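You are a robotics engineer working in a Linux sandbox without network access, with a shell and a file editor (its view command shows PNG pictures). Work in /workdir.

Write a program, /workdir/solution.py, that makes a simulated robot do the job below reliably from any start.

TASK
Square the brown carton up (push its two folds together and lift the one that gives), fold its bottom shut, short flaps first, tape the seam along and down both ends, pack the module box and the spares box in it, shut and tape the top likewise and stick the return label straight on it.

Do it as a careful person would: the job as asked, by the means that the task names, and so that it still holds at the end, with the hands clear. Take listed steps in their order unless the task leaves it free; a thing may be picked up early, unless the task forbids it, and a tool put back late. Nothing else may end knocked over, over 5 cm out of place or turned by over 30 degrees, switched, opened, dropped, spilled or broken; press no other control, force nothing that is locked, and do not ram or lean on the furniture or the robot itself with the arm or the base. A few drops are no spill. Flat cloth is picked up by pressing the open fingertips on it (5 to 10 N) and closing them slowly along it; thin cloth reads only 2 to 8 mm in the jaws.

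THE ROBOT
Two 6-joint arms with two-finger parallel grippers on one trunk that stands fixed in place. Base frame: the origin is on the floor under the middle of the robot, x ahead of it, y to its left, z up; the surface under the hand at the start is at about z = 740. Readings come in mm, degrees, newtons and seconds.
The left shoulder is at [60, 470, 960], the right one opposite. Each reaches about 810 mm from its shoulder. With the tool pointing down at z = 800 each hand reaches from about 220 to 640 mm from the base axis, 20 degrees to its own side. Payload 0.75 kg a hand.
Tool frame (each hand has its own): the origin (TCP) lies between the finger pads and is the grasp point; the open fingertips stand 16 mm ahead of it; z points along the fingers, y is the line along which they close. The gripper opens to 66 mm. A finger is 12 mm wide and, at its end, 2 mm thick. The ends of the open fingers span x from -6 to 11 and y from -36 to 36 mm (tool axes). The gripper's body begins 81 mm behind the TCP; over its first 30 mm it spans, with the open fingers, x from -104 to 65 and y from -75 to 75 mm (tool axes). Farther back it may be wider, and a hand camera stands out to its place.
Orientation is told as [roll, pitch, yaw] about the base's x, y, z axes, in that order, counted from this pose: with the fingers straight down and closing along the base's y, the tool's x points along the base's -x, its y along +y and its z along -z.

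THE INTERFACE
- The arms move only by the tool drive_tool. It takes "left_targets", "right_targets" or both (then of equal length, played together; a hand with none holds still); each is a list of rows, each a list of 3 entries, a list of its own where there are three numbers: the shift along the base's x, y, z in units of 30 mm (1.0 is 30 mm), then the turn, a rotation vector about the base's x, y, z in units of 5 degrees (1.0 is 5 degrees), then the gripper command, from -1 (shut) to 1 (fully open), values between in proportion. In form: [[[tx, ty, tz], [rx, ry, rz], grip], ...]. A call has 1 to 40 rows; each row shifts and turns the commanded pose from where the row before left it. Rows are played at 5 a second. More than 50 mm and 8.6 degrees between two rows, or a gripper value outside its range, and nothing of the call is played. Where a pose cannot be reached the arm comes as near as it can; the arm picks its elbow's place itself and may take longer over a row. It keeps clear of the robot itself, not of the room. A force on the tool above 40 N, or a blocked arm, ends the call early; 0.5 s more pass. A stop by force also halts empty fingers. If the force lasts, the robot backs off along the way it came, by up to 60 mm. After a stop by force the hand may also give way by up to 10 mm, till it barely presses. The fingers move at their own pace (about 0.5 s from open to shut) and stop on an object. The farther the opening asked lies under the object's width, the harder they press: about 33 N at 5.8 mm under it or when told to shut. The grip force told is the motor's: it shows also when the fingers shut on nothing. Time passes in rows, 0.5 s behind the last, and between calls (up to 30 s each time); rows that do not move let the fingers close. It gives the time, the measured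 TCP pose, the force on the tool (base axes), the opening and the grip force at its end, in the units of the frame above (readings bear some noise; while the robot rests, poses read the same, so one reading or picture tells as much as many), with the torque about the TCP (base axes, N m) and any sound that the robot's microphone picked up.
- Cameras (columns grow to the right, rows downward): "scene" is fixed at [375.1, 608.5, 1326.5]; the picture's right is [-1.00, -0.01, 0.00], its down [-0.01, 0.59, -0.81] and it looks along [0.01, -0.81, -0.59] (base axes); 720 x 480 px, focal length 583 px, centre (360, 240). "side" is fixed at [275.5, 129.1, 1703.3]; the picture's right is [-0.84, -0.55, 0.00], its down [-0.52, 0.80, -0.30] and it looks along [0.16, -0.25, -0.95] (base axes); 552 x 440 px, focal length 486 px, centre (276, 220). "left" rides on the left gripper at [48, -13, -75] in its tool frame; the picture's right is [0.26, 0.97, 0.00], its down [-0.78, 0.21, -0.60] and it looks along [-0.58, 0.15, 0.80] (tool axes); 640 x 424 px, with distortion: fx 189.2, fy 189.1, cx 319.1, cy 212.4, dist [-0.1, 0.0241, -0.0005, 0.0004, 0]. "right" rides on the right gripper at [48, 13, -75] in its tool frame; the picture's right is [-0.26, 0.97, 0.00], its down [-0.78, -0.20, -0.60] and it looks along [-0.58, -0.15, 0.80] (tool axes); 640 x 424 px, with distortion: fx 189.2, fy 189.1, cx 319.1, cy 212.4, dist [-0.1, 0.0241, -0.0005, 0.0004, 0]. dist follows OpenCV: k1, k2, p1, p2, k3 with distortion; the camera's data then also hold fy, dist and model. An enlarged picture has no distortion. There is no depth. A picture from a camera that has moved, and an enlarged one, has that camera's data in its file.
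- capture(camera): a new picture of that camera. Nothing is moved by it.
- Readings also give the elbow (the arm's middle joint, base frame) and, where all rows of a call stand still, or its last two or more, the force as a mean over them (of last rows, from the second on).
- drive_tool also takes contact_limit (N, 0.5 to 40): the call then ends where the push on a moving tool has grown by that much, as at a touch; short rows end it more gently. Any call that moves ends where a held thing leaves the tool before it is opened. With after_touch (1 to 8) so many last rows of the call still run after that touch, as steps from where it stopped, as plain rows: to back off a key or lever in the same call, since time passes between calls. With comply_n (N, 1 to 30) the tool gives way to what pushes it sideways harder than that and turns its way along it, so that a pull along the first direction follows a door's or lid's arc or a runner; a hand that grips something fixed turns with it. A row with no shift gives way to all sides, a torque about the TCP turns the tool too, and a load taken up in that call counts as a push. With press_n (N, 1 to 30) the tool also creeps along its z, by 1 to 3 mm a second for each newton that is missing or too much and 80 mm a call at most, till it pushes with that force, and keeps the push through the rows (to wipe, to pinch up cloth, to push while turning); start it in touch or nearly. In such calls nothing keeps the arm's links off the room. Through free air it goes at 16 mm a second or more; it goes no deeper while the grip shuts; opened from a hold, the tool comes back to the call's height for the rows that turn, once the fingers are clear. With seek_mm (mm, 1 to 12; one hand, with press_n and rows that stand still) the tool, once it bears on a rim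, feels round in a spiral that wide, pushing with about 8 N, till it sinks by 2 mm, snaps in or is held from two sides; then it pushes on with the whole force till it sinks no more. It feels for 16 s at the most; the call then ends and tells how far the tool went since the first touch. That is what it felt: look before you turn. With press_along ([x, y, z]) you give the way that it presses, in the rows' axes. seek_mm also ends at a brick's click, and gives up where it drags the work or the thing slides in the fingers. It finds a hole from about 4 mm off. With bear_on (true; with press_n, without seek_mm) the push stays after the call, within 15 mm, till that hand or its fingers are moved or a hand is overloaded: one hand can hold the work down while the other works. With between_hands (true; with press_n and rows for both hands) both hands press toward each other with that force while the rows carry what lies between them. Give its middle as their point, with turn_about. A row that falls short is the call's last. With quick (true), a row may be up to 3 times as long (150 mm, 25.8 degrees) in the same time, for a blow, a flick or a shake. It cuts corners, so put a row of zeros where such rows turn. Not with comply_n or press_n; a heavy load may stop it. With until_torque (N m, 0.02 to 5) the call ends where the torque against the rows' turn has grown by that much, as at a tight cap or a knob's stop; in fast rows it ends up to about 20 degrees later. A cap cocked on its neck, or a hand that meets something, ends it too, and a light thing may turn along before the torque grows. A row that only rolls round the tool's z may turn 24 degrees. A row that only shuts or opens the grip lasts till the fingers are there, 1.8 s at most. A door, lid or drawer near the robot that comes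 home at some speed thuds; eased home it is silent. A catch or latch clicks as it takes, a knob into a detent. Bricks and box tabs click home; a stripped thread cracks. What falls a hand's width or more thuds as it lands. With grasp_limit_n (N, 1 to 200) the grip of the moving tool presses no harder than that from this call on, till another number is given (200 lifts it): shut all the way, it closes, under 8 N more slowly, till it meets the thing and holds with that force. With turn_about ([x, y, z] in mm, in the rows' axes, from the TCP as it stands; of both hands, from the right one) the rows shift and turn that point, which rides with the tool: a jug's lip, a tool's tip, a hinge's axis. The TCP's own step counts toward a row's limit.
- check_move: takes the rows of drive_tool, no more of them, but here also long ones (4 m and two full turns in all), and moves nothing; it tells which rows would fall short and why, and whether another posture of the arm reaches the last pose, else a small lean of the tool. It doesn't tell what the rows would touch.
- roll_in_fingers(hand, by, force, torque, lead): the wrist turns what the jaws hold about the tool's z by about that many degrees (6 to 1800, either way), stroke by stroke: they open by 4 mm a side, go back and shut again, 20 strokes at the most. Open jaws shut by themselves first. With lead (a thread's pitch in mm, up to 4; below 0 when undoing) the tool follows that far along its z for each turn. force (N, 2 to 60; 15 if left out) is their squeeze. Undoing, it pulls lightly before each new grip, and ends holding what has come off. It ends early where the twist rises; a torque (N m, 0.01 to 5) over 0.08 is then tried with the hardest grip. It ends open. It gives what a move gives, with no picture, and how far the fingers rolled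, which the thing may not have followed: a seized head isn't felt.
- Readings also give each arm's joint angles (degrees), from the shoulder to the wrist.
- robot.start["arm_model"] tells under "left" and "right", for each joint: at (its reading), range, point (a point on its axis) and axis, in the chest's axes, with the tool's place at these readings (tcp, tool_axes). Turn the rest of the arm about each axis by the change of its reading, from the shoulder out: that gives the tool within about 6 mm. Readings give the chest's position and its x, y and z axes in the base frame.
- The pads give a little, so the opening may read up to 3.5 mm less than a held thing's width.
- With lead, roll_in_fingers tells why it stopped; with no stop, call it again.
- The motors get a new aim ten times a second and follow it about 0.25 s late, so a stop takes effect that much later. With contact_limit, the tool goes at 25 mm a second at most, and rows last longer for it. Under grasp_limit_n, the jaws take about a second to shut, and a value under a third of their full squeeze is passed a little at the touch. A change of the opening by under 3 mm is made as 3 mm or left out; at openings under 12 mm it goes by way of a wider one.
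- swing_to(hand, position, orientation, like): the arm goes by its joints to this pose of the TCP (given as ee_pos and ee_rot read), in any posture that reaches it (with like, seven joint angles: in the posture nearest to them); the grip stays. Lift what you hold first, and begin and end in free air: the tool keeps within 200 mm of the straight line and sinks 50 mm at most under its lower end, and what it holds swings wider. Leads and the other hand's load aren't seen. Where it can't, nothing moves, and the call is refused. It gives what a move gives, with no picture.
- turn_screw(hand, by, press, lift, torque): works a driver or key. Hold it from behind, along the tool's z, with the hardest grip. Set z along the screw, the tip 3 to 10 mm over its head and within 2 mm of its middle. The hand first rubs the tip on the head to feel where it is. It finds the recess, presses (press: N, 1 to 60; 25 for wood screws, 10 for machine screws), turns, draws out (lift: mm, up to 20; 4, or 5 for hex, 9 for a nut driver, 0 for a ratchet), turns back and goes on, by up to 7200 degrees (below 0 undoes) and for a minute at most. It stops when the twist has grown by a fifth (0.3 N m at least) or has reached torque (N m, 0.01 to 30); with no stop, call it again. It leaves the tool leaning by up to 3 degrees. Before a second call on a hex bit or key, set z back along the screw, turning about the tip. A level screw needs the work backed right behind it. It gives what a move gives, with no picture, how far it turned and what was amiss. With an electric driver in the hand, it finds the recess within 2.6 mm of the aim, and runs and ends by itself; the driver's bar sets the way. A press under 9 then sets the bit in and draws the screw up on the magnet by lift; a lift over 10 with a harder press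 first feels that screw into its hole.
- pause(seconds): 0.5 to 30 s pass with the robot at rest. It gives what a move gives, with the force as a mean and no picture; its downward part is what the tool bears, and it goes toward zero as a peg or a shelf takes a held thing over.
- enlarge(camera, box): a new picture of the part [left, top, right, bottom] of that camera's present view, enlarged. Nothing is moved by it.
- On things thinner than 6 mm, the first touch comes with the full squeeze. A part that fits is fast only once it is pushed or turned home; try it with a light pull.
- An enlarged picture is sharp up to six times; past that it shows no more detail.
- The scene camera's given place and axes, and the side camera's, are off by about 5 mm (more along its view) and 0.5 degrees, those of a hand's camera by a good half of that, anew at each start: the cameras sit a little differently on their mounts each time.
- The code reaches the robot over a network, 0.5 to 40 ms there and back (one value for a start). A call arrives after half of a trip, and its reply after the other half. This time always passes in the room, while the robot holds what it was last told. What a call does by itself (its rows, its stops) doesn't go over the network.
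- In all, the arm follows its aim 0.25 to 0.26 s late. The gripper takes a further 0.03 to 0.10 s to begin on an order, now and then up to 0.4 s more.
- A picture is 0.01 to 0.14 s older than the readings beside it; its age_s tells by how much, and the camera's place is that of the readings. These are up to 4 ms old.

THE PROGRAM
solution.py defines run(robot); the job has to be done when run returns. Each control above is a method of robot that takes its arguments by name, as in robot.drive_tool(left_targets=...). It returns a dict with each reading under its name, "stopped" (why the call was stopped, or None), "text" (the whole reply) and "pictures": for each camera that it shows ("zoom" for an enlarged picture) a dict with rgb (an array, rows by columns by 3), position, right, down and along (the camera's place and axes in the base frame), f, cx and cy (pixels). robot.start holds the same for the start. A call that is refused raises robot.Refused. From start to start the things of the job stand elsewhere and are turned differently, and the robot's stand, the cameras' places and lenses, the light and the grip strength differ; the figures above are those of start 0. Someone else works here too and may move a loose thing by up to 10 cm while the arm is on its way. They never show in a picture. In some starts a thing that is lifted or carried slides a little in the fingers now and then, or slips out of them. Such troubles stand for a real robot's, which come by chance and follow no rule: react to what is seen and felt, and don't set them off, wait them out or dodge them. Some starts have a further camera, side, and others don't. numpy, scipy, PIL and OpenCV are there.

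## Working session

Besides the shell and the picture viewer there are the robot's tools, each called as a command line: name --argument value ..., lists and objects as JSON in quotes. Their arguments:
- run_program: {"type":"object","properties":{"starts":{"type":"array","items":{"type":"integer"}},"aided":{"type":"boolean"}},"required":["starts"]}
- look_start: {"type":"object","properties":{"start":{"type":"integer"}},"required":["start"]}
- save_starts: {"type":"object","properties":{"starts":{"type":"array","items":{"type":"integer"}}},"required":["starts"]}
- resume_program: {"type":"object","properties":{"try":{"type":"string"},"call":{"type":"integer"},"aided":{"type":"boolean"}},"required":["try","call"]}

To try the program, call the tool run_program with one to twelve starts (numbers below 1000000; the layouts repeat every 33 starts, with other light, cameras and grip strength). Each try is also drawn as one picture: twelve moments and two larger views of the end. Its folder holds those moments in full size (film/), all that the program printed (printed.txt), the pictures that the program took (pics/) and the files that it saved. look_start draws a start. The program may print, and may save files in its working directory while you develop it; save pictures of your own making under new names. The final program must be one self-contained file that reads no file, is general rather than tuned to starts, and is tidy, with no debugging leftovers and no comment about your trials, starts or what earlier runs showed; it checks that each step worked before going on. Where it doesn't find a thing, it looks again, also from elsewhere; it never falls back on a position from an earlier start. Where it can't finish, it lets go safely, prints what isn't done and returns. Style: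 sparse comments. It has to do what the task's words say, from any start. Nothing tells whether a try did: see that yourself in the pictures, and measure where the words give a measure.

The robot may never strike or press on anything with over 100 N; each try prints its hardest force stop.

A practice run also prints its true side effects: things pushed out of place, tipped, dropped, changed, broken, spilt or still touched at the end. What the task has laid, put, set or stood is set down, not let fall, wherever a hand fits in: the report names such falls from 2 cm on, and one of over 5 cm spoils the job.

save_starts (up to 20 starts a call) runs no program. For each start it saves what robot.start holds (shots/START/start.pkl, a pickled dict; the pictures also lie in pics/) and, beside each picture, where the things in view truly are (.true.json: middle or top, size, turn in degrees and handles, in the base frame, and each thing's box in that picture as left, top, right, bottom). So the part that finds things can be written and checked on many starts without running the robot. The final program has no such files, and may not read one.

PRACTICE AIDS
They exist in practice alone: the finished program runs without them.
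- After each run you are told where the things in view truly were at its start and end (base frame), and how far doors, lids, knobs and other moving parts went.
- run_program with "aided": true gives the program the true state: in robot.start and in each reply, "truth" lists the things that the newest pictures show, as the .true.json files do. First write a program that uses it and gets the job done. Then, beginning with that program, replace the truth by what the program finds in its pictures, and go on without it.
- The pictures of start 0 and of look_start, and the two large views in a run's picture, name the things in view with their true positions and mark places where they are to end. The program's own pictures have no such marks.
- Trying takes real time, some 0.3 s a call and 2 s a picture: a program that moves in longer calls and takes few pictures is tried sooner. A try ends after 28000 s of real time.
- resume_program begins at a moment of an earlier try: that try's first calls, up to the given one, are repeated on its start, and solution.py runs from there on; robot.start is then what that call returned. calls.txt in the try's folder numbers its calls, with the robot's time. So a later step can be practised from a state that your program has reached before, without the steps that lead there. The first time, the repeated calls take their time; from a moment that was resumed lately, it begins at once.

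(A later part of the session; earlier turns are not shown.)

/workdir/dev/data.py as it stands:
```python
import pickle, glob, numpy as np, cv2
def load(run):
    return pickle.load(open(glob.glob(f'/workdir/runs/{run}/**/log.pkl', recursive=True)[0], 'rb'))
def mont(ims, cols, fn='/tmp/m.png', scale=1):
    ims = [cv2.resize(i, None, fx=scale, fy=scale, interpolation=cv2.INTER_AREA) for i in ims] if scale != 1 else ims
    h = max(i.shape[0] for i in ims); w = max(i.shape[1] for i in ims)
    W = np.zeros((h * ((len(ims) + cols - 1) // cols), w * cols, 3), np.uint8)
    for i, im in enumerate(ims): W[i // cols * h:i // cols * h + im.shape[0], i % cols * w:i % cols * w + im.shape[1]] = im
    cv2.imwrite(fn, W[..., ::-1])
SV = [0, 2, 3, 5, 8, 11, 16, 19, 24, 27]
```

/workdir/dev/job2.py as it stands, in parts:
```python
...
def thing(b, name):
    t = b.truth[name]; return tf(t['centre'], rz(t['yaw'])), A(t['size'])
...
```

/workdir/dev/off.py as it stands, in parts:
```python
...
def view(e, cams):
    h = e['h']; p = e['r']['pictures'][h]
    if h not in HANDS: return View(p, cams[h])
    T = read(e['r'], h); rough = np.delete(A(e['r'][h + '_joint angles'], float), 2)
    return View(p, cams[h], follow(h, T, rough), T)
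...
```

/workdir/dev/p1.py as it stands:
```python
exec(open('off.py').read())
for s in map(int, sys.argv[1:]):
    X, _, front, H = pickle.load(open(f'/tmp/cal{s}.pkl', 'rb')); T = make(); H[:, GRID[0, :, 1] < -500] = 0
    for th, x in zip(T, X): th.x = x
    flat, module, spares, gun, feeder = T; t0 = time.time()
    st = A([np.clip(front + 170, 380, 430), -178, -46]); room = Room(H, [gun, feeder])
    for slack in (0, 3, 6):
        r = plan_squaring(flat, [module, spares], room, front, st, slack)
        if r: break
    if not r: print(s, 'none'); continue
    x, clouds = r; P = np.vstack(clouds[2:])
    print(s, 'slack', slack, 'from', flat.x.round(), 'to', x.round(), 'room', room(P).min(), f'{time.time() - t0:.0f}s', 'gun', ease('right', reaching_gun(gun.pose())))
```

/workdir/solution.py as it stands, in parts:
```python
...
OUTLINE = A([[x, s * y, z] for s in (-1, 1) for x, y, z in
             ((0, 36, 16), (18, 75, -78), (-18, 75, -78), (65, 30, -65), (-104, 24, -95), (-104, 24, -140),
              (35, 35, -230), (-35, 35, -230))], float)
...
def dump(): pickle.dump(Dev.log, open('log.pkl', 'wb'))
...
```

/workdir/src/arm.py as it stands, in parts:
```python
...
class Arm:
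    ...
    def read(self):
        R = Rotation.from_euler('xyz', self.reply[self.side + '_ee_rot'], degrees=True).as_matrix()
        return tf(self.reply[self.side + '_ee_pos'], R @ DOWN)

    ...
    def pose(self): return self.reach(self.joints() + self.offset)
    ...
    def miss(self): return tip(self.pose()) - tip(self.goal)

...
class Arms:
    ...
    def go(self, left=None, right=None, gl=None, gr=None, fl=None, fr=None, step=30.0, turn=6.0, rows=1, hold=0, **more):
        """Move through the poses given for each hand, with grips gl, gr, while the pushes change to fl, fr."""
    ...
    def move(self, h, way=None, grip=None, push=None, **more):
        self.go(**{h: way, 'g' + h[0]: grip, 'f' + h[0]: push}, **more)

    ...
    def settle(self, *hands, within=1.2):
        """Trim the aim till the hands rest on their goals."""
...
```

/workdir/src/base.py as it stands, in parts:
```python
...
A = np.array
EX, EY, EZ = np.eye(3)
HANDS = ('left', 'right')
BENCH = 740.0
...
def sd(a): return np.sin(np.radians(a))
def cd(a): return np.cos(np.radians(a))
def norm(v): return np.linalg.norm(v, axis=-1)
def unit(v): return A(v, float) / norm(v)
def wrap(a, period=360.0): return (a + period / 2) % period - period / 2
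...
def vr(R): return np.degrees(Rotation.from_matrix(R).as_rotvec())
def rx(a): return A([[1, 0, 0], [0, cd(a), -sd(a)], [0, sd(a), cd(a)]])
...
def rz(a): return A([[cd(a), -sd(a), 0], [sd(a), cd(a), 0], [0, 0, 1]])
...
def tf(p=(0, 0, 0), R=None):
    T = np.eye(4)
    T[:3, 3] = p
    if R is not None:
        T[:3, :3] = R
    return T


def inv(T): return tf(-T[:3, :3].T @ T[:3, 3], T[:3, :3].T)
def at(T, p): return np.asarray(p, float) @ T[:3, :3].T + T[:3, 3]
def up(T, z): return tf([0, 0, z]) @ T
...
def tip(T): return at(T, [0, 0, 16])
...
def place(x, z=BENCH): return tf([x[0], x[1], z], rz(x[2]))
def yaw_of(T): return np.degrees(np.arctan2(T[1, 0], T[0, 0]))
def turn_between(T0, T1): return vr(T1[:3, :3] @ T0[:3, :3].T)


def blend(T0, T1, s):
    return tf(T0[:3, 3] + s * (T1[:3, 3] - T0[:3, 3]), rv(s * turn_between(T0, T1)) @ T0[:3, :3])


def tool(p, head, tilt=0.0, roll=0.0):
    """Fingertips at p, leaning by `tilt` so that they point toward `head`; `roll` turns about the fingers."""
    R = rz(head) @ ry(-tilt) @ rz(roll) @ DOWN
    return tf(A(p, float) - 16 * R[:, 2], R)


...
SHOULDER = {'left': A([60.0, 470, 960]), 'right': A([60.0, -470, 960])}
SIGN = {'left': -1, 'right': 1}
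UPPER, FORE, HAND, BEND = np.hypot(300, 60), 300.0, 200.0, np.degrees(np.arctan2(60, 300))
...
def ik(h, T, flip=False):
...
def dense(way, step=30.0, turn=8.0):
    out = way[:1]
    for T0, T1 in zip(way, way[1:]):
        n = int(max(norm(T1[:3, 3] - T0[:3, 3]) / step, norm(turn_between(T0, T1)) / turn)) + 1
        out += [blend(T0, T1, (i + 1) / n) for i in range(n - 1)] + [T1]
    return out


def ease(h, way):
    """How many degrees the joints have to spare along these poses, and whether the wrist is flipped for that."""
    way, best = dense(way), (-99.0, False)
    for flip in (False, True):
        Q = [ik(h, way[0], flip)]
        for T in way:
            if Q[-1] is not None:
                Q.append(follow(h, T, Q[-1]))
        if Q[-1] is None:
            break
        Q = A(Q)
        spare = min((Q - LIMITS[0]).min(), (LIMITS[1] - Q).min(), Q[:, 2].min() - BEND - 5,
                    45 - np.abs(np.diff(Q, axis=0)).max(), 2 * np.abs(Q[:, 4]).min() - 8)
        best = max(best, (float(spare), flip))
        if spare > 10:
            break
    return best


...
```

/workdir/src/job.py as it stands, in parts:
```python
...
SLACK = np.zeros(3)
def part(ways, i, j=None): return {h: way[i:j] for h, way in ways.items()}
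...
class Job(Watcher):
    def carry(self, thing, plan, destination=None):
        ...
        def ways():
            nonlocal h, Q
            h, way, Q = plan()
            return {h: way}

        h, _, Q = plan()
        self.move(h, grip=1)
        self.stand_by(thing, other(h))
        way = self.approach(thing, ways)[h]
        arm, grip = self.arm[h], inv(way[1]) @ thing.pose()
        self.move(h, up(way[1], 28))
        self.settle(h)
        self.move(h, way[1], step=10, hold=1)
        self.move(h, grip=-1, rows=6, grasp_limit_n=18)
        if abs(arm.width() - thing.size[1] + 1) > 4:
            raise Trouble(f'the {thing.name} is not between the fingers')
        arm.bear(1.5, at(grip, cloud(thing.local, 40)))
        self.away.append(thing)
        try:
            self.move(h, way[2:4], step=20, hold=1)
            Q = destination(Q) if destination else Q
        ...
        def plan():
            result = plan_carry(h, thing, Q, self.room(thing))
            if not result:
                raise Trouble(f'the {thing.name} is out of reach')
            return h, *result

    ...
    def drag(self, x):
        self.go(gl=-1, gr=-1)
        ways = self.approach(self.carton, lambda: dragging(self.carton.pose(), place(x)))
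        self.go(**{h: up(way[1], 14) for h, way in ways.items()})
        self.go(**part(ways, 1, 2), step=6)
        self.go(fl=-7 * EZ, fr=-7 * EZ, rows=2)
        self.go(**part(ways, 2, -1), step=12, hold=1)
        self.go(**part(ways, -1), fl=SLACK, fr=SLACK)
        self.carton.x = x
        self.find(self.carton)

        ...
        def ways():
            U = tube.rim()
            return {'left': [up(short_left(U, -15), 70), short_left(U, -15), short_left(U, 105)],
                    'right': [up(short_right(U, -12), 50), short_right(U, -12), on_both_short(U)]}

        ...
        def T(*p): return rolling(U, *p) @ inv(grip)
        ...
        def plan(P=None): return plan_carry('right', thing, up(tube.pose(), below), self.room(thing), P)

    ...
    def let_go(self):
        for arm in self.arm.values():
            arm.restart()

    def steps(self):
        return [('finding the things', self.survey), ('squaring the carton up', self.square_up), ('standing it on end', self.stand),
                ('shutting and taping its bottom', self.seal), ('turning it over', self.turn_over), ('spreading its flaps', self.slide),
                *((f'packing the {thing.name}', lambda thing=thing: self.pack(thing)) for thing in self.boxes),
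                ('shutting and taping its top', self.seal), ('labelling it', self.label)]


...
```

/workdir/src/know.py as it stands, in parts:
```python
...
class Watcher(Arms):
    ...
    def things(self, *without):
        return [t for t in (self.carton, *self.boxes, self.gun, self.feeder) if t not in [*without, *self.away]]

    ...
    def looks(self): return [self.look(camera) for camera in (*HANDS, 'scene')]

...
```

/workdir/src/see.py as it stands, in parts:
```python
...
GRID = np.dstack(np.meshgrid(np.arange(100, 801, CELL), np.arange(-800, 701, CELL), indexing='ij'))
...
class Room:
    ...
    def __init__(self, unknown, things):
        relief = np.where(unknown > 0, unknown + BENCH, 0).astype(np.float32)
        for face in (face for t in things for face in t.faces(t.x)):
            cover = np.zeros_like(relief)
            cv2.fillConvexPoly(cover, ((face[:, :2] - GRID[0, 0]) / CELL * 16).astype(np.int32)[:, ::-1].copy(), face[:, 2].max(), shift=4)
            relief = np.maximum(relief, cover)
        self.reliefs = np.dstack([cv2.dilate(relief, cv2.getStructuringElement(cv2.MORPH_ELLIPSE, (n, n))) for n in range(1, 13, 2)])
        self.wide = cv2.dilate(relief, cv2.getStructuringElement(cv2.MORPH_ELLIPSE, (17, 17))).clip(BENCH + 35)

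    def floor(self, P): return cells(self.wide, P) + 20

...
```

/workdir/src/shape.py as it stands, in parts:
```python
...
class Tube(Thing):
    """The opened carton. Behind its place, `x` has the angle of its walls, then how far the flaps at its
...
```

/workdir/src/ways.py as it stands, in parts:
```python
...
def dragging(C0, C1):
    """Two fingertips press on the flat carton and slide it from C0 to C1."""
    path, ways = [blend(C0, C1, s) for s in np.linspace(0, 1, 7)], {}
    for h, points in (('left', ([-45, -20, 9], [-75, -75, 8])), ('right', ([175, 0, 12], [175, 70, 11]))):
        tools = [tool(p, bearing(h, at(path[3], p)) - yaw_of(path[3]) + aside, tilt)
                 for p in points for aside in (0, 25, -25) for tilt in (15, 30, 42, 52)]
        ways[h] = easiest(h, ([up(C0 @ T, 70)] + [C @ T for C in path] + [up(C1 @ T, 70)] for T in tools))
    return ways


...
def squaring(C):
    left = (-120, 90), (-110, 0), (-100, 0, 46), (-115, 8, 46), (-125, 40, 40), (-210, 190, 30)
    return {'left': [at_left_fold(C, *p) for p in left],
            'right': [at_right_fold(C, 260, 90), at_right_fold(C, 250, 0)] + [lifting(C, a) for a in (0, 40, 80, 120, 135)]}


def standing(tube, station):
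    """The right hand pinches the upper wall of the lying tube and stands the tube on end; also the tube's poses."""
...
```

```bash
cd /workdir; df -h . | tail -1; du -sh runs; ls runs/081_start0 runs/081_start0/pics | head -20; head -5 runs/081_start0/calls.txt
cat > src/hook.py <<'E'


# ======== development hooks
import pickle, time, traceback, base64, zlib, copy, io
np.set_printoptions(suppress=True, linewidth=200)
class Dev:
    n = 0; log = []; now = {}; out = None; states = {}; STATE = None; override = (); last = 99; pics = 0; tries = 3; first = 0
def say(*a):
    if Dev.out is None: Dev.out = open('log.txt', 'w')
    t = ' '.join(map(str, a)).replace('. ', ' ').replace('.]', ']').replace('[ ', '[')
    while '  ' in t: t = t.replace('  ', ' ')
    print(f'[{Dev.n}]', t.replace('[ ', '['), file=Dev.out, flush=True)
_call = Arms.call
def call(self, name, **k):
    Dev.n += 1
    r = _call(self, name, **k)
    if name == 'capture': Dev.now.update({t['name']: t for t in r.get('truth', [])})
    if name in ('drive_tool', 'swing_to'):
        Dev.now = {}
        hs = [h for h in HANDS if h + '_targets' in k or k.get('hand') == h]
        extra = [f'{a}: {b}'[:150] for a, b in r.items() if not any(w in a for w in ('_ee_', 'contact_force', 'moment', 'gripper_width', 'grip_force', 'joint', 'elbow', 'chest', 'text', 'clock', 'truth', 'pictures', 'mean force', 'so far', 'stopped in')) and b is not None]
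        if 'out of reach' in r['text']: extra.append(r['text'][r['text'].index('out of reach'):][:160].replace('\n', ' '))
        fr = [f for f in traceback.extract_stack() if f.name not in ('call', 'go', 'move', 'enter', 'hop', 'settle', 'approach', 'stand_by', 'find')][-1]
        say(f'{fr.name[:6]}:{fr.lineno}', 'hop' if name == 'swing_to' else '', ' | '.join(f"{h[0]} {tip(self.arm[h].pose()).round()} e{self.arm[h].miss().round()} {norm(turn_between(self.arm[h].goal, self.arm[h].pose())):.0f}d F{A(r[h + '_contact_force']).round()} w{r[h + '_gripper_width']}" for h in hs), *extra)
    return r
Arms.call = call
_look = Arms.look
def look(self, h):
    v = _look(self, h); v.n = Dev.n; return v
Arms.look = look
NAMES = {'brown carton': 'fw', **{f'brown carton {n} wall': n[0] + 'w' for n in ('left', 'right', 'back')},
         **{f'brown carton {n} {e} flap': n[0] + e[0] for n in ('left', 'right', 'back', 'front') for e in ('top', 'bottom')}}
def true_carton(now):
    t = {NAMES[n]: v for n, v in now.items() if n in NAMES}
    if len(t) < 3: return None
    a = ([t[n]['now'] for n in ('lw', 'rw') if n in t] + [180 - t[n]['now'] for n in ('bw',) if n in t] + [90])[0]
    c = [A([-100, 0, 3.5]), A([100, 0, 3.5])]; c += [c[1] + 140 * A([cd(a), 0, sd(a)]), c[0] + 140 * A([cd(a), 0, sd(a)])]
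    M, hinge = {}, {}
    for i, n in enumerate('frbl'):
        p, q = c[i], c[(i + 1) % 4]; u = unit(q - p); m = np.cross(u, EY); H = 44 if i % 2 else 48
        W = tf((p + q) / 2 - 1.75 * m - (c[0] + c[2]) / 2, np.column_stack([u, EY, m])); M[n + 'w'] = W[:3, 3]
        for e, s in (('b', -1), ('t', 1)):
            hinge[n + e] = at(W, [0, s * H, 0])
            if n + e in t: M[n + e] = at(W @ tf([0, s * H, 0], rx(s * t[n + e]['now'])), [0, s * 36, 0])
    P, Q = A([M[n] for n in t]), A([t[n]['centre'] for n in t], float)
    R = Rotation.align_vectors(Q - Q.mean(0), P - P.mean(0))[0].as_matrix(); B = tf(Q.mean(0) - R @ P.mean(0), R)
    return B, a, {n: (at(B, p), t[n]['now'] if n in t else np.nan) for n, p in hinge.items()}
def true_x(thing, now):
    if thing.name == 'carton':
        r = true_carton(now)
        if r is None: return None, ''
        B, a, flaps = r; state = getattr(thing, 'state', 'flat')
        if state in ('flat', 'lying'):
            C = B @ tf([-70 * cd(a), 0, -3.5 - 70 * sd(a)]); x = A([*C[:2, 3], yaw_of(C), a, 0, 0, 0, 0])
            return x[:len(thing.x)], f'z{C[2, 3]:.0f} a{a:.0f} up{B[2, 2]:.2f}'
        x = A([*B[:2, 3], thing.x[2] + wrap(yaw_of(B) - thing.x[2], 180), a if B[2, 1] < 0 else 180 - a, 0, 0, 0, 0]); U = place(x, B[2, 3] + 46)
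        for i, p in enumerate(([0, -72, 0], [102, 0, 0], [0, 72, 0], [-102, 0, 0])): x[4 + i] = min(flaps.values(), key=lambda f: norm(f[0] - at(U, p)))[1]
        return x, f'z{B[2, 3]:.0f} up{B[2, 1]:.3f}'
    g = now.get({'tape gun': 'blue tape gun', 'label feeder': 'return label'}.get(thing.name, thing.name))
    if g is None: return None, ''
    return A([*g['centre'][:2], thing.x[2] + wrap(g['yaw'] - thing.x[2], thing.period)]), f"z{g['centre'][2]:.0f} t{g['tilt']}"
def light(views):
    out = []
    for v in views:
        w = copy.copy(v); w.rgb = w.sorted = None; w.camera = copy.deepcopy(v.camera); out.append(w)
    return out
_locate = Watcher.locate
def locate(self, thing, views, within=130):
    e = dict(n=Dev.n, thing=copy.deepcopy(thing), others=copy.deepcopy(self.things(thing)), views=light(views), now=dict(Dev.now))
    ok = _locate(self, thing, views, within); x, note = true_x(thing, Dev.now); e.update(true=x, got=thing.x.copy()); Dev.log.append(e)
    say('SEE', thing.name, getattr(thing, 'state', ''), thing.x.round(), f'm{thing.match:.2f} n{thing.support}', '' if ok else 'LOST', *(('err', (thing.x - x).round(), note) if x is not None else ()))
    if x is not None and (getattr(thing, 'state', thing.name) in Dev.override): thing.x = np.where(np.isnan(x), thing.x, x); return True
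    return ok
Watcher.locate = locate
_in_hand = Watcher.in_hand
def in_hand(self, h, thing, grip, *cameras):
    G = _in_hand(self, h, thing, grip, *cameras); D = G @ inv(grip); g = Dev.now.get({'tape gun': 'blue tape gun'}.get(thing.name, thing.name)); T = self.arm[h].pose() @ G
    note = ''
    if g and 'gun' in thing.name: note = f"err centre {((at(T, [0, 0, 29]) - g['centre']) @ T[:3, :3]).round()} handle {((at(T, [-93, -16, 29]) - g['handles'][0]) @ T[:3, :3]).round()}"
    elif g: note = f"err {(at(T, [0, 0, thing.size[2] / 2]) - g['centre']).round()} yaw {wrap(yaw_of(T) - g['yaw'], 180):.0f} tilt {g['tilt']}"
    say('HELD', thing.name, D[:3, 3].round(1), vr(D[:3, :3]).round(1), note); return G
Watcher.in_hand = in_hand
class Loader(pickle.Unpickler):
    def find_class(self, module, name): return globals()[name] if name in ('Arm', 'Camera', 'Thing', 'Tube', 'View', 'Held') else super().find_class(module, name)
class Saver(pickle.Pickler):
    def reducer_override(self, o):
        if type(o).__name__ in ('Arm', 'Camera', 'Thing', 'Tube', 'View', 'Held'):
            import types
            return types.SimpleNamespace, (), {**{k: v for k, v in o.__dict__.items() if k != 'reply'}, 'cls': type(o).__name__}
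        return NotImplemented
def freeze(o):
    f = io.BytesIO(); Saver(f).dump(o); return f.getvalue()
def thaw(data):
    import types
    memo = {}
    def fix(o):
        if isinstance(o, types.SimpleNamespace):
            if id(o) not in memo:
                n = memo[id(o)] = object.__new__(globals()[o.cls]); n.__dict__.update({k: fix(v) for k, v in o.__dict__.items() if k != 'cls'})
            return memo[id(o)]
        if isinstance(o, dict): return {k: fix(v) for k, v in o.items()}
        return type(o)(map(fix, o)) if isinstance(o, (list, tuple)) else o
    keep = pickle.loads(data); return fix(keep)
def run(robot):
    job = Job(robot)
    if Dev.STATE:
        Dev.n, Dev.first, d = thaw(zlib.decompress(base64.b64decode(Dev.STATE))); job.__dict__.update(d)
        for arm in job.arm.values(): arm.reply = robot.start
    try:
        for i, (what, step) in list(enumerate(job.steps()))[Dev.first:Dev.last + 1]:
            Dev.states[i] = freeze((Dev.n, i, {k: v for k, v in job.__dict__.items() if k not in ('robot', 'reply')})); say('STEP', i, what)
            for _ in range(Dev.tries):
                try: step(); break
                except Trouble as why:
                    where = ' '.join(f'{f.name}:{f.lineno}' for f in traceback.extract_tb(why.__traceback__)[1:])
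                    print(f'[{Dev.n}] {i} {str(why)[:110]}'); say('TROUBLE', why, where); job.looks(); job.let_go()
            else: print('Not done', i); return
    except Exception: say('CRASH', traceback.format_exc()); raise
    finally: open('log.pkl', 'wb').write(freeze((Dev.log, Dev.states)))
E
cat > b.sh <<'E'
#!/bin/bash
# b.sh "python settings" [run step]  -> solution.py with hooks; with run+step embeds the state for resume
cd /workdir/src; cat base.py view.py shape.py see.py arm.py ways.py plan.py know.py job.py hook.py > ../solution.py; echo "$1" >> ../solution.py
if [ -n "$2" ]; then python3 - "$2" "$3" <<'P'
import sys, pickle, zlib, base64, glob
s = pickle.load(open(glob.glob(f'/workdir/runs/{sys.argv[1]}*/log.pkl')[0], 'rb'))[1][int(sys.argv[2])]
open('/workdir/solution.py', 'a').write(f'Dev.STATE = {base64.b64encode(zlib.compress(s))!r}\n'); print('resume at call', pickle.loads(s)[0])
P
fi
python3 -m py_compile ../solution.py; python3 -m pyflakes ../solution.py 2>/dev/null | grep -v "imported but\|redefinition"
E
chmod +x b.sh; ./b.sh "Dev.tries = 1; Dev.override = ('lying', 'inverted', 'upright')"
```

```text
/dev/vda        252G  3.4G   78G   5% /
1.5G	runs
runs/081_start0:
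calls.txt
film
film.png
log.pkl
log.txt
pics
printed.txt
solution.py

runs/081_start0/pics:
000_left.json
000_left.png
000_right.json
000_right.png
000_scene.json
000_scene.png
000_side.json
000_side.png
002_left.json
1 2.8 s drive_tool
2 2.8 s capture
3 2.9 s capture
4 11.1 s drive_tool
5 11.1 s capture
```

run_program --starts '[28,3]' --aided true

```text
start 28: the program ran to its end; ended at 111 s after 49 calls; force stops 0; side effects: rc module is still touched; picture: runs/082_start28/film.png
truly, at the start (base frame, mm): brown carton middle [359.0, -160.0, 742.0], turned -90.0 degrees; module box middle [288.0, 29.0, 755.0], turned 1.0 degrees; brown carton inside top [317.0, -160.0, 813.0], turned -90.0 degrees; spares box middle [296.0, 159.0, 756.0], turned -97.0 degrees; return label middle [446.0, 105.0, 815.0], turned -68.0 degrees; label feeder middle [477.0, 117.0, 777.0], turned -68.0 degrees; brown carton back wall middle [358.0, -300.0, 751.0], turned to 178.0 degrees (shut 90.0, open 0.0); brown carton left wall middle [359.0, -130.0, 748.0], turned to 2.0 degrees (shut 90.0, open 0.0); brown carton back bottom flap middle [274.0, -300.0, 751.0], turned to 0.0 degrees (shut 90.0, open 0.0); brown carton back top flap middle [442.0, -301.0, 751.0], turned to 0.0 degrees (shut 90.0, open 0.0); brown carton right wall middle [358.0, -330.0, 744.0], turned to 2.0 degrees (shut 90.0, open 0.0); brown carton front bottom flap middle [275.0, -160.0, 742.0], turned to 0.0 degrees (shut 90.0, open 0.0); brown carton left bottom flap middle [279.0, -130.0, 748.0], turned to 0.0 degrees (shut 90.0, open 0.0); power socket middle [325.0, 310.0, 749.0], turned 3.0 degrees; guide pin middle [390.0, 310.0, 753.0], turned -87.0 degrees; brown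 carton front top flap middle [443.0, -161.0, 742.0], turned to 0.0 degrees (shut 90.0, open 0.0)
truly, at the end (base frame, mm): brown carton middle [359.0, -160.0, 742.0], turned -90.0 degrees; module box middle [229.0, 42.0, 787.0], turned 90.0 degrees; brown carton inside top [317.0, -160.0, 813.0], turned -90.0 degrees; spares box middle [296.0, 159.0, 756.0], turned -97.0 degrees; return label middle [446.0, 105.0, 815.0], turned -68.0 degrees; brown carton left bottom flap middle [279.0, -130.0, 748.0], turned to 0.0 degrees (shut 90.0, open 0.0); brown carton front bottom flap middle [275.0, -160.0, 742.0], turned to 0.0 degrees (shut 90.0, open 0.0); brown carton left wall middle [359.0, -130.0, 748.0], turned to 2.0 degrees (shut 90.0, open 0.0); label feeder middle [477.0, 117.0, 777.0], turned -68.0 degrees; power socket middle [325.0, 310.0, 749.0], turned 3.0 degrees; brown carton left top flap middle [439.0, -131.0, 748.0], turned to 0.0 degrees (shut 90.0, open 0.0); guide pin middle [390.0, 310.0, 753.0], turned -87.0 degrees; brown carton back bottom flap middle [274.0, -300.0, 751.0], turned to 0.0 degrees (shut 90.0, open 0.0); brown carton front top flap middle [443.0, -161.0, 742.0], turned to 0.0 degrees (shut 90.0, open 0.0); capacitor middle [320.0, 365.0, 753.0], turned -95.0 degrees; brown carton back wall middle [358.0, -300.0, 751.0], turned to 178.0 degrees (shut 90.0, open 0.0)
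truly, parts that move: brown carton back wall turns from 90 (shut) to 0 (open) degrees: 178 at the start, 178 to 178 on the way, 178 at the end; brown carton left wall turns from 90 (shut) to 0 (open) degrees: 2 at the start, 2 to 2 on the way, 2 at the end; brown carton back bottom flap turns from 90 (shut) to 0 (open) degrees: 0 at the start, 0 to 0 on the way, 0 at the end; brown carton back top flap turns from 90 (shut) to 0 (open) degrees: 0 at the start, 0 to 0 on the way, 0 at the end; brown carton right wall turns from 90 (shut) to 0 (open) degrees: 2 at the start, 2 to 2 on the way, 2 at the end; brown carton front bottom flap turns from 90 (shut) to 0 (open) degrees: 0 at the start, 0 to 0 on the way, 0 at the end; brown carton left bottom flap turns from 90 (shut) to 0 (open) degrees: 0 at the start, 0 to 0 on the way, 0 at the end; brown carton front top flap turns from 90 (shut) to 0 (open) degrees: 0 at the start, 0 to 0 on the way, 0 at the end
[46] 1 an arm fell short of its goal
Not done 1

start 3: the program ran to its end; ended at 124 s after 60 calls; force stops 0; side effects: rc carton back is still touched; rc carton left is still touched; picture: runs/082_start3/film.png
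truly, at the start (base frame, mm): brown carton middle [384.0, -143.0, 742.0], turned -80.0 degrees; module box middle [240.0, 130.0, 755.0], turned -74.0 degrees; brown carton inside top [342.0, -151.0, 813.0], turned -80.0 degrees; spares box middle [359.0, 167.0, 756.0], turned -24.0 degrees; return label middle [470.0, 93.0, 815.0], turned -104.0 degrees; label feeder middle [502.0, 85.0, 777.0], turned -104.0 degrees; brown carton left bottom flap middle [300.0, -128.0, 748.0], turned to 0.0 degrees (shut 90.0, open 0.0); brown carton front bottom flap middle [301.0, -158.0, 742.0], turned to 0.0 degrees (shut 90.0, open 0.0); brown carton left wall middle [378.0, -114.0, 748.0], turned to 2.0 degrees (shut 90.0, open 0.0); brown carton left top flap middle [457.0, -100.0, 748.0], turned to 0.0 degrees (shut 90.0, open 0.0); brown carton back bottom flap middle [326.0, -296.0, 751.0], turned to 0.0 degrees (shut 90.0, open 0.0); brown carton back wall middle [409.0, -281.0, 751.0], turned to 178.0 degrees (shut 90.0, open 0.0); brown carton front top flap middle [466.0, -128.0, 742.0], turned to 0.0 degrees (shut 90.0, open 0.0); brown carton back top flap middle [491.0, -266.0, 751.0], turned to 0.0 degrees (shut 90.0, open 0.0); power socket middle [325.0, 360.0, 749.0], turned 3.0 degrees; guide pin middle [390.0, 360.0, 753.0], turned -87.0 degrees
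truly, at the end (base frame, mm): brown carton middle [329.0, -190.0, 742.0], turned -105.0 degrees; module box middle [240.0, 130.0, 755.0], turned -74.0 degrees; brown carton inside top [289.0, -179.0, 813.0], turned -105.0 degrees; spares box middle [359.0, 167.0, 756.0], turned -24.0 degrees; return label middle [470.0, 93.0, 815.0], turned -104.0 degrees; brown carton right wall middle [286.0, -354.0, 744.0], turned to 2.0 degrees (shut 90.0, open 0.0); brown carton left wall middle [337.0, -161.0, 748.0], turned to 2.0 degrees (shut 90.0, open 0.0); brown carton left bottom flap middle [259.0, -140.0, 748.0], turned to 0.0 degrees (shut 90.0, open 0.0); brown carton back wall middle [294.0, -325.0, 751.0], turned to 178.0 degrees (shut 90.0, open 0.0); brown carton front bottom flap middle [248.0, -169.0, 742.0], turned to 0.0 degrees (shut 90.0, open 0.0); brown carton right bottom flap middle [209.0, -334.0, 744.0], turned to 0.0 degrees (shut 90.0, open 0.0); brown carton back bottom flap middle [213.0, -304.0, 751.0], turned to 0.0 degrees (shut 90.0, open 0.0); brown carton right top flap middle [364.0, -374.0, 744.0], turned to 0.0 degrees (shut 90.0, open 0.0); brown carton back top flap middle [375.0, -346.0, 751.0], turned to 0.0 degrees (shut 90.0, open 0.0); brown carton left top flap middle [414.0, -181.0, 748.0], turned to 0.0 degrees (shut 90.0, open 0.0); brown carton front top flap middle [410.0, -211.0, 742.0], turned to 0.0 degrees (shut 90.0, open 0.0)
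truly, parts that move: brown carton left bottom flap turns from 90 (shut) to 0 (open) degrees: 0 at the start, 0 to 0 on the way, 0 at the end; brown carton front bottom flap turns from 90 (shut) to 0 (open) degrees: 0 at the start, 0 to 0 on the way, 0 at the end; brown carton left wall turns from 90 (shut) to 0 (open) degrees: 2 at the start, 2 to 2 on the way, 2 at the end; brown carton left top flap turns from 90 (shut) to 0 (open) degrees: 0 at the start, 0 to 0 on the way, 0 at the end; brown carton back bottom flap turns from 90 (shut) to 0 (open) degrees: 0 at the start, 0 to 0 on the way, 0 at the end; brown carton back wall turns from 90 (shut) to 0 (open) degrees: 178 at the start, 178 to 178 on the way, 178 at the end; brown carton front top flap turns from 90 (shut) to 0 (open) degrees: 0 at the start, 0 to 0 on the way, 0 at the end; brown carton back top flap turns from 90 (shut) to 0 (open) degrees: 0 at the start, 0 to 0 on the way, 0 at the end
[57] 1 an arm fell short of its goal
Not done 1
```

```bash
cd /workdir/runs; grep -v "tour:" 082_start28/log.txt | cut -c1-260; echo;  grep -v "tour:" 082_start3/log.txt | cut -c1-260
```

```text
[0] STEP 0 finding the things
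[26] STEP 1 squaring the carton up
[27] carry:1216 l [361 59 975] e[0 -1 4] 1d F[3 -4 -2] w66.0
[28] carry:1217 r [236 -84 950] e[2 1 -3] 0d F[-4 -8 -1] w66.0
[29] carry:1218 l [315 40 867] e[15 10 38] 60d F[2 -2 4] w66.0
[30] carry:1218 l [299 30 828] e[-1 -0 -1] 0d F[2 -2 3] w66.0
[33] SEE module box [286 30 -179] m0.95 n127 err [-2 1 0] z755 t0
[34] carry:1218 l [299 30 827] e[-2 0 -2] 1d F[-4 5 0] w66.0
[35] carry:1220 l [299 31 784] e[-2 1 2] 0d F[1 -2 4] w66.0
[36] carry:1221 l [301 29 781] e[-0 -1 -1] 0d F[-2 5 2] w66.0
[37] carry:1221 l [300 29 781] e[-1 -1 -1] 0d F[2 -4 -4] w66.0
[38] carry:1221 l [299 33 779] e[-2 3 -3] 1d F[3 -7 -5] w66.0
[39] carry:1222 l [300 30 755] e[-0 1 1] 0d F[1 -1 4] w66.0
[40] carry:1223 l [301 32 753] e[-0 2 -1] 0d F[-2 4 5] w50.8
[41] carry:1229 l [227 61 827] e[2 1 -2] 1d F[6 -11 -6] w50.8
[43] HELD module box [-0.2 -0.3 -0.6] [0 -0.2 0.1] err [-2 1 0] yaw -1 tilt 0
[44] carry:1233 l [227 61 827] e[1 1 -2] 0d F[2 -5 -5] w50.8
[45] carry:1234 l [226 61 829] e[1 0 0] 0d F[0 -1 -9] w50.8
[46] carry:1235 l [227 59 785] e[1 -1 14] 0d F[1 -2 3] w50.8 left hand out of reach, approached as far as the arm can: row 3 (row 3: the arm would meet the robot's body; short by 11.0 mm and 0.0 degrees) out of reach, approached as far as the arm can: row 3 (r
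[46] TROUBLE an arm fell short of its goal square_up:1289 make_room:1282 clear_away:1262 park:1254 carry:1235 move:772 go:746 check:767

[0] STEP 0 finding the things
[26] STEP 1 squaring the carton up
[27] drag:1265 l [363 54 976] e[-0 -2 6] 1d F[2 -1 -2] w0.0 | r [330 -469 986] e[-2 1 0] 0d F[3 -1 -1] w0.0
[28] drag:1266 l [355 -102 820] e[-2 1 1] 0d F[-5 11 1] w0.0 | r [415 -314 821] e[-2 1 -1] 0d F[-6 -5 3] w0.0
[31] SEE carton [383 -144 -79] m0.86 n143 err [-0 -1 1] z740 a2 up1.00
[32] drag:1266 l [354 -104 821] e[-1 0 2] 0d F[-6 14 1] w0.0 | r [418 -313 821] e[0 2 -1] 0d F[-4 -1 3] w0.0
[33] drag:1267 l [354 -104 763] e[-1 0 -0] 0d F[1 -1 4] w0.0 | r [415 -317 764] e[-3 -1 -2] 0d F[2 0 4] w0.0
[34] drag:1268 l [354 -105 754] e[-1 -1 5] 0d F[-9 16 10] w0.0 | r [416 -316 753] e[-1 -1 1] 0d F[-2 -2 16] w0.0
[35] drag:1269 l [354 -106 754] e[-1 -2 5] 0d F[-1 4 13] w0.0 | r [417 -317 753] e[-1 -1 1] 0d F[-2 -1 21] w0.0
[36] drag:1270 l [332 -130 754] e[16 7 5] 1d F[-2 10 14] w0.0 | r [290 -352 754] e[3 4 2] 1d F[7 4 -1] w0.0
[37] drag:1271 l [310 -137 812] e[-5 0 -7] 1d F[-1 -1 -7] w0.0 | r [287 -354 822] e[0 2 0] 1d F[-1 -0 -7] w0.0
[38] drag:1273 l [269 -135 942] e[-1 -1 -2] 1d F[3 -6 -4] w0.0 | r [214 -333 946] e[-1 2 2] 0d F[6 3 0] w0.0
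[41] SEE carton [340 -176 -97] m0.90 n129 err [-2 -2 2] z740 a2 up1.00
[42] drag:1265 l [268 -135 943] e[-1 -1 -1] 1d F[2 -7 -3] w0.0 | r [214 -333 945] e[-1 2 1] 0d F[6 3 1] w0.0
[43] drag:1266 r [381 -363 910] e[-1 -1 -3] 1d F[-1 2 3] w0.0
[44] drag:1266 hop r [367 -347 857] e[-16 15 -56] 17d F[-0 1 -0] w0.0
[45] drag:1266 l [325 -128 820] e[-1 1 1] 0d F[2 -3 3] w0.0 | r [319 -352 820] e[1 -2 -2] 0d F[7 2 -3] w0.0
[48] SEE carton [340 -175 -97] m0.82 n117 err [-3 -1 2] z740 a2 up1.00
[49] drag:1266 l [324 -128 821] e[-1 0 2] 1d F[-3 13 3] w0.0 | r [319 -349 822] e[1 -0 0] 0d F[7 -0 -2] w0.0
[52] SEE carton [340 -175 -97] m0.80 n128 err [-2 -1 2] z740 a2 up1.00
[53] drag:1266 l [325 -128 820] e[-0 1 1] 0d F[-4 15 2] w0.0 | r [320 -350 823] e[2 -1 1] 1d F[8 2 -5] w0.0
[54] drag:1267 l [325 -127 765] e[-1 1 2] 0d F[-3 14 5] w0.0 | r [318 -352 764] e[-0 -3 -2] 1d F[-0 -0 3] w0.0
[55] drag:1268 l [326 -132 761] e[0 -4 12] 1d F[-6 14 12] w0.0 | r [320 -352 753] e[2 -3 1] 0d F[-9 -6 18] w0.0
[56] drag:1269 l [326 -132 760] e[1 -4 11] 1d F[-4 12 17] w0.0 | r [321 -352 752] e[2 -3 0] 1d F[-7 -4 24] w0.0
[57] drag:1270 l [318 -145 756] e[18 7 7] 2d F[0 9 16] w0.0 | r [280 -367 756] e[8 4 4] 1d F[9 5 5] w0.0 right hand out of reach, approached as far as the arm can: row 6 (row 6: the arm would meet the robot's body; short by 3.0 mm and 0.0 degrees) out of reach
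[57] TROUBLE an arm fell short of its goal square_up:1289 make_room:1285 drag:1270 go:746 check:767
```

```bash
cd /workdir; cat src/base.py src/view.py src/shape.py src/see.py src/arm.py > solution.py; cat >> solution.py <<'E'
import re, pickle
def run(robot):
    b = Arms(robot); out = []
    for h in HANDS:
        T0 = b.arm[h].read(); s = -SIGN[h]
        for y in (500, 350, 200, 60, -60):
            for z in (750, 800, 860, 930):
                for head, tilt, roll in ((0, 0, 0), (0, 0, 90), (0, 0, 180), (0, 35, 0), (-60 * s, 35, 0), (0, 70, 0)):
                    T1 = tool([430 + 2 * tilt, s * y, z + 60 * (tilt > 50)], head, tilt, roll)
                    if ik(h, T1) is None: T1[0, 3] = 330
                    T2 = tf([60 - T1[0, 3], 0, 0]) @ T1
                    way = [T0, up(T1, 100), T1] + [blend(T1, T2, k / 20) for k in range(1, 21)]
                    rows = [[((q[:3, 3] - p[:3, 3]) / 30).tolist(), (turn_between(p, q) / 5).tolist(), 1] for p, q in zip(way, way[1:])]
                    try: t = robot.check_move(**{h + '_targets': rows})['text']
                    except Exception as e: t = str(e)
                    out.append((h, y, z, head, tilt, roll, way, t))
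    pickle.dump(out, open('log.pkl', 'wb'))
E
```

```text
(no output)
```

run_program --starts '[3]'

```text
start 3: the program ran to its end; ended at 10 s after 240 calls; force stops 0; side effects: none; picture: runs/083_start3/film.png
truly, at the start (base frame, mm): brown carton middle [384.0, -143.0, 742.0], turned -80.0 degrees; module box middle [240.0, 130.0, 755.0], turned -74.0 degrees; brown carton inside top [342.0, -151.0, 813.0], turned -80.0 degrees; spares box middle [359.0, 167.0, 756.0], turned -24.0 degrees; return label middle [470.0, 93.0, 815.0], turned -104.0 degrees; label feeder middle [502.0, 85.0, 777.0], turned -104.0 degrees; brown carton left bottom flap middle [300.0, -128.0, 748.0], turned to 0.0 degrees (shut 90.0, open 0.0); brown carton front bottom flap middle [301.0, -158.0, 742.0], turned to 0.0 degrees (shut 90.0, open 0.0); brown carton left wall middle [378.0, -114.0, 748.0], turned to 2.0 degrees (shut 90.0, open 0.0); brown carton left top flap middle [457.0, -100.0, 748.0], turned to 0.0 degrees (shut 90.0, open 0.0); brown carton back bottom flap middle [326.0, -296.0, 751.0], turned to 0.0 degrees (shut 90.0, open 0.0); brown carton back wall middle [409.0, -281.0, 751.0], turned to 178.0 degrees (shut 90.0, open 0.0); brown carton front top flap middle [466.0, -128.0, 742.0], turned to 0.0 degrees (shut 90.0, open 0.0); brown carton back top flap middle [491.0, -266.0, 751.0], turned to 0.0 degrees (shut 90.0, open 0.0); power socket middle [325.0, 360.0, 749.0], turned 3.0 degrees; guide pin middle [390.0, 360.0, 753.0], turned -87.0 degrees
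truly, at the end (base frame, mm): brown carton middle [384.0, -143.0, 742.0], turned -80.0 degrees; module box middle [240.0, 130.0, 755.0], turned -74.0 degrees; brown carton inside top [342.0, -151.0, 813.0], turned -80.0 degrees; spares box middle [359.0, 167.0, 756.0], turned -24.0 degrees; return label middle [470.0, 93.0, 815.0], turned -104.0 degrees; label feeder middle [502.0, 85.0, 777.0], turned -104.0 degrees; brown carton left bottom flap middle [300.0, -128.0, 748.0], turned to 0.0 degrees (shut 90.0, open 0.0); brown carton left wall middle [378.0, -114.0, 748.0], turned to 2.0 degrees (shut 90.0, open 0.0); brown carton front bottom flap middle [301.0, -158.0, 742.0], turned to 0.0 degrees (shut 90.0, open 0.0); brown carton left top flap middle [457.0, -100.0, 748.0], turned to 0.0 degrees (shut 90.0, open 0.0); brown carton back bottom flap middle [326.0, -296.0, 751.0], turned to 0.0 degrees (shut 90.0, open 0.0); brown carton back wall middle [409.0, -281.0, 751.0], turned to 178.0 degrees (shut 90.0, open 0.0); brown carton front top flap middle [466.0, -128.0, 742.0], turned to 0.0 degrees (shut 90.0, open 0.0); brown carton back top flap middle [491.0, -266.0, 751.0], turned to 0.0 degrees (shut 90.0, open 0.0); power socket middle [325.0, 360.0, 749.0], turned 3.0 degrees; guide pin middle [390.0, 360.0, 753.0], turned -87.0 degrees
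truly, parts that move: brown carton left bottom flap turns from 90 (shut) to 0 (open) degrees: 0 at the start, 0 to 0 on the way, 0 at the end; brown carton front bottom flap turns from 90 (shut) to 0 (open) degrees: 0 at the start, 0 to 0 on the way, 0 at the end; brown carton left wall turns from 90 (shut) to 0 (open) degrees: 2 at the start, 2 to 2 on the way, 2 at the end; brown carton left top flap turns from 90 (shut) to 0 (open) degrees: 0 at the start, 0 to 0 on the way, 0 at the end; brown carton back bottom flap turns from 90 (shut) to 0 (open) degrees: 0 at the start, 0 to 0 on the way, 0 at the end; brown carton back wall turns from 90 (shut) to 0 (open) degrees: 178 at the start, 178 to 178 on the way, 178 at the end; brown carton front top flap turns from 90 (shut) to 0 (open) degrees: 0 at the start, 0 to 0 on the way, 0 at the end; brown carton back top flap turns from 90 (shut) to 0 (open) degrees: 0 at the start, 0 to 0 on the way, 0 at the end
```

```bash
cd /workdir/dev; cat > body.py <<'E'
exec(open('off.py').read())
import re
L = load('083_start3'); print(L[0][-1][:400]); rows = {}
for h, y, z, head, tilt, roll, way, t in L:
    m = re.search(r"row (\d+): ([^;]*); short by ([\d.]+) mm", t)
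    if not m: s = '   -   '
    else:
        T = way[int(m[1])]; x = tip(T)[0] + float(m[3]); P = at(T, OUTLINE)[:, 0].min() + float(m[3]); s = f"{x:3.0f}/{P:3.0f}" + ('B' if 'body' in m[2] else '?')
    rows.setdefault((h, y, z), []).append(s)
for k, v in rows.items():
    if k[0] == 'left' or k[1] == 60: print(k, *v)
E
python3 body.py
```

```text
left hand would fall short: row 13, 14, 15, 16, 17, 18, 19, 20, 21, 22 (row 13: the arm would meet the robot's body; short by 10.0 mm and 0.0 degrees; no clear posture reaches the last pose from here)
('left', 500, 750) 236/171B 247/174B 444/340? 329/163? 277/168B 618/377?
('left', 500, 800) 218/153B 234/161B 444/340? 280/114B 261/152B 617/376?
('left', 500, 860) 175/110B 208/136B 445/341? 256/ 90B 227/118B 627/386?
('left', 500, 930) 134/ 70B 152/ 79B 446/342? 192/ 26B 160/ 51B 251/ 10B
('left', 350, 750) 206/142B 238/165B 204/100B 287/121B 278/169B 471/230?
('left', 350, 800) 192/127B 223/150B 189/ 85B 236/ 70B 243/134B 349/107?
('left', 350, 860) 148/ 83B 110/ 37B 145/ 41B 195/ 29B 205/ 96B 233/ -9B
('left', 350, 930)    -     72/ -1?    -       -    126/ 17? 183/-58B
('left', 200, 750) 206/140B 238/165B 204/100B 286/120B 278/169B 334/ 92B
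('left', 200, 800) 192/127B 223/150B 189/ 85B 217/ 52B 243/134B    -   
('left', 200, 860)    -     84/ 12?    -       -       -       -   
('left', 200, 930)    -     84/ 12?    -       -       -       -   
('left', 60, 750) 206/140B 238/165B 204/100B 286/120B 286/177? 348/106B
('left', 60, 800) 191/126B 223/150B 189/ 85B 217/ 52B 243/134B    -   
('left', 60, 860)    -     94/ 22?    -       -       -       -   
('left', 60, 930) 451/386? 453/380? 459/355?    -       -       -   
('left', -60, 750) 205/140B 240/166B 337/233? 288/122B 278/169B 345/103B
('left', -60, 800) 343/278? 349/276? 357/253? 216/ 51B 243/134B    -   
('left', -60, 860) 368/303? 371/298? 376/272?    -       -       -   
('left', -60, 930) 396/331? 397/324? 401/297?    -    530/421?    -   
('right', 60, 750) 206/142B 237/164B 204/100B 287/121B 289/180? 352/111B
('right', 60, 800) 193/128B 225/152B 190/ 86B 219/ 54B 246/137B    -   
('right', 60, 860)    -       -       -       -       -       -   
('right', 60, 930) 449/384? 452/379? 457/353?    -       -       -   
```

```bash
cd /workdir/dev; cat > body2.py <<'E'
exec(open('off.py').read())
import re
L = load('083_start3'); D = []
for h, y, z, head, tilt, roll, way, t in L:
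    m = re.search(r"row (\d+): ([^;]*); short by ([\d.]+) mm", t)
    if abs(y) <= 200 and (not m or 'body' in m[2]) and h == 'left' and y == 200:
        D.append((z, head, tilt, roll, way[2], tip(way[int(m[1])])[0] + float(m[3]) if m else 0))
for X0, Z0 in ((190, 820), (185, 825), (188, 815)):
    out = []
    for z, head, tilt, roll, T, x in D:
        P = at(T, OUTLINE); P = P[P[:, 2] < Z0]
        out.append(f"{z}/{tilt}/{roll}: {x:.0f} {X0 - (P[:, 0].min() - tip(T)[0]) if len(P) else 0:.0f};") if x or len(P) else 0
    print(X0, Z0, *out)
print(len(OUTLINE))
E
python3 body2.py
```

```text
190 820 750/0/0: 206 205; 750/0/90: 238 250; 750/0/180: 204 202; 750/35/0: 286 316; 750/35/0: 278 288; 750/70/0: 334 331; 800/0/0: 192 200; 800/0/90: 223 231; 800/0/180: 189 196; 800/35/0: 217 216; 800/35/0: 243 244;
185 825 750/0/0: 206 201; 750/0/90: 238 251; 750/0/180: 204 199; 750/35/0: 286 311; 750/35/0: 278 283; 750/70/0: 334 326; 800/0/0: 192 195; 800/0/90: 223 226; 800/0/180: 189 191; 800/35/0: 217 211; 800/35/0: 243 239;
188 815 750/0/0: 206 203; 750/0/90: 238 248; 750/0/180: 204 200; 750/35/0: 286 305; 750/35/0: 278 277; 750/70/0: 334 329; 800/0/0: 192 198; 800/0/90: 223 229; 800/0/180: 189 194; 800/35/0: 217 205; 800/35/0: 243 232;
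195
```

```bash
cd /workdir/src; cat > /tmp/sub.py <<'E'
def sub(f, a, b, n=1):
    f = '/workdir/src/' + f; s = open(f).read(); assert s.count(a) == n, (f, a, s.count(a)); open(f, 'w').write(s.replace(a, b))
E
PYTHONPATH=/tmp python3 - <<'E'
from sub import sub
sub('base.py', "    way, best = dense(way), (-99.0, False)\n", """    way, best = dense(way), (-99.0, False)
    off_trunk = (A([at(T, OUTLINE) for T in way])[..., ::2] - TRUNK).max(-1).min() + 4
""")
sub('base.py', "2 * np.abs(Q[:, 4]).min() - 8)", "2 * np.abs(Q[:, 4]).min() - 8, off_trunk)")
sub('base.py', "SIGN = {", "TRUNK = A([188.0, 818])  # x and z of the upper front edge of what the hands have to keep off\nSIGN = {")
sub('see.py', "        self.wide = cv2.dilate(relief, cv2.getStructuringElement(cv2.MORPH_ELLIPSE, (17, 17))).clip(BENCH + 35)\n",
 "        self.wide = cv2.dilate(relief, cv2.getStructuringElement(cv2.MORPH_ELLIPSE, (17, 17))).clip(\n            np.where(GRID[..., 0] < TRUNK[0] + 10, TRUNK[1] - 10, BENCH + 35))\n")
sub('ways.py', "for tilt in (15, 30, 42, 52)]", "for tilt in (15, 30, 42)]")
sub('job.py', """        self.go(**part(ways, 2, -1), step=12, hold=1)
        self.go(**part(ways, -1), fl=SLACK, fr=SLACK)
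""", """        self.go(**part(ways, 2, -1), step=12, hold=1)
        self.go(**{h: tf(-arm.miss() * [1, 1, 0]) @ arm.goal for h, arm in self.arm.items()}, step=6, hold=1)
        self.go(**{h: up(arm.pose(), 60) for h, arm in self.arm.items()}, fl=SLACK, fr=SLACK)
""")
sub('job.py', """        self.move(h, up(way[1], 28))
        self.settle(h)""", """        self.move(h, up(way[1], 28), hold=1)
        self.settle(h, within=2.5)""")
sub('job.py', """            self.settle(h)
""", """            self.settle(h, within=2)
""")
E
cd ../dev; export OMP_NUM_THREADS=1; (python3 p1.py 0 2 3 5 8 & python3 p1.py 11 16 19 24 27; wait) | cut -c1-120; cd ..; ./b.sh "Dev.tries = 1; Dev.override = ('lying', 'inverted', 'upright')"
```

```text
0 slack 0 from [ 450. -181. -125.] to [ 370. -170. -102.] room 17.342077726786556 1s gun (29.34999734758904, False)
2 slack 0 from [ 372. -172.  -40.] to [ 370. -170. -102.] room 30.0 0s gun (35.770429166134306, False)
3 slack 6 from [ 385. -143.  -79.] to [ 355. -200. -102.] room 4.953588163857717 5s gun (22.102342681277747, False)
5 slack 0 from [ 476.  -83. -109.] to [385.  25. -80.] room 25.0 0s gun (6.718788057712629, False)
8 slack 0 from [465. -99. -76.] to [ 415. -110. -102.] room 25.0 0s gun (35.80837653784056, False)
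11 slack 0 from [ 362.  -53. -112.] to [ 385.  -95. -110.] room 30.0 1s gun (16.479191819316668, False)
16 none
19 slack 6 from [ 499. -185. -124.] to [ 370. -200. -102.] room 4.26279946970601 2s gun (10.478912566018465, False)
24 none
27 slack 3 from [ 440. -140.  -87.] to [ 355. -125. -102.] room 10.0 5s gun (6.194880871416075, False)
```

```bash
cd /workdir/dev; cat > p3.py <<'E'
exec(open('off.py').read())
def trunk(way): return round((A([at(T, OUTLINE) for T in dense(way)])[..., ::2] - TRUNK).max(-1).min() + 4)
st = [380, -178, -46]
for yaw in (-110, -100, -90, -80):
    print('yaw', yaw)
    for x in (280, 310, 340, 370):
        C = place([x, -100, yaw]); S = squaring(C); w = standing(Tube('lying', [x, -100, yaw], 80), st)[0]
        print(x, 'L', trunk(S['left']), 'R', trunk(S['right']), 'R180', trunk([T @ tf(R=rz(180)) for T in S['right']]), round(ease('right', S['right'])[0]), round(ease('right', [T @ tf(R=rz(180)) for T in S['right']])[0]), 'stand', trunk(w), round(ease('right', w)[0]), [trunk([T]) for T in w[:6]],
          'drag', [trunk(w) for w in dragging(place([400, -100, -90]), C).values()])
E
python3 p3.py
```

```text
yaw -110
280 L 78 R -41 R180 -40 -99 -99 stand -4 -4 [111, 49, 30, -4, 21, 55] drag [18, 13]
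310 L 108 R -25 R180 -18 -25 -18 stand -4 -4 [111, 49, 30, -4, 21, 55] drag [39, 36]
340 L 138 R -15 R180 3 -15 3 stand -4 -4 [111, 49, 30, -4, 21, 55] drag [67, 12]
370 L 168 R 9 R180 3 9 3 stand 10 10 [111, 49, 30, 23, 23, 57] drag [97, 30]
yaw -100
280 L 54 R -24 R180 3 -24 3 stand -4 -4 [111, 49, 30, -4, 21, 56] drag [18, 39]
310 L 84 R 3 R180 3 3 3 stand -4 -4 [111, 49, 30, -4, 21, 56] drag [31, 65]
340 L 114 R 32 R180 3 28 3 stand -4 -4 [111, 49, 30, -4, 21, 56] drag [57, 31]
370 L 144 R 61 R180 24 31 24 stand 10 10 [111, 49, 30, 23, 23, 58] drag [87, 57]
yaw -90
280 L 31 R 31 R180 3 29 3 stand -4 -4 [111, 49, 30, -4, 21, 56] drag [9, 19]
310 L 61 R 61 R180 22 33 22 stand -4 -4 [111, 49, 30, -4, 21, 56] drag [22, 40]
340 L 91 R 91 R180 52 34 34 stand -2 -2 [111, 49, 30, -2, 21, 56] drag [50, 59]
370 L 121 R 121 R180 82 34 34 stand 10 10 [111, 49, 30, 28, 28, 59] drag [78, 89]
yaw -80
280 L -5 R 75 R180 43 35 35 stand -4 -4 [111, 49, 30, -4, 21, 57] drag [-1, 41]
310 L 22 R 79 R180 73 35 35 stand -4 -4 [111, 49, 30, -4, 21, 57] drag [21, 62]
340 L 52 R 100 R180 100 36 36 stand 1 1 [111, 49, 30, 1, 21, 57] drag [42, 92]
370 L 80 R 126 R180 108 36 35 stand 13 13 [111, 49, 30, 31, 31, 59] drag [70, 117]
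```

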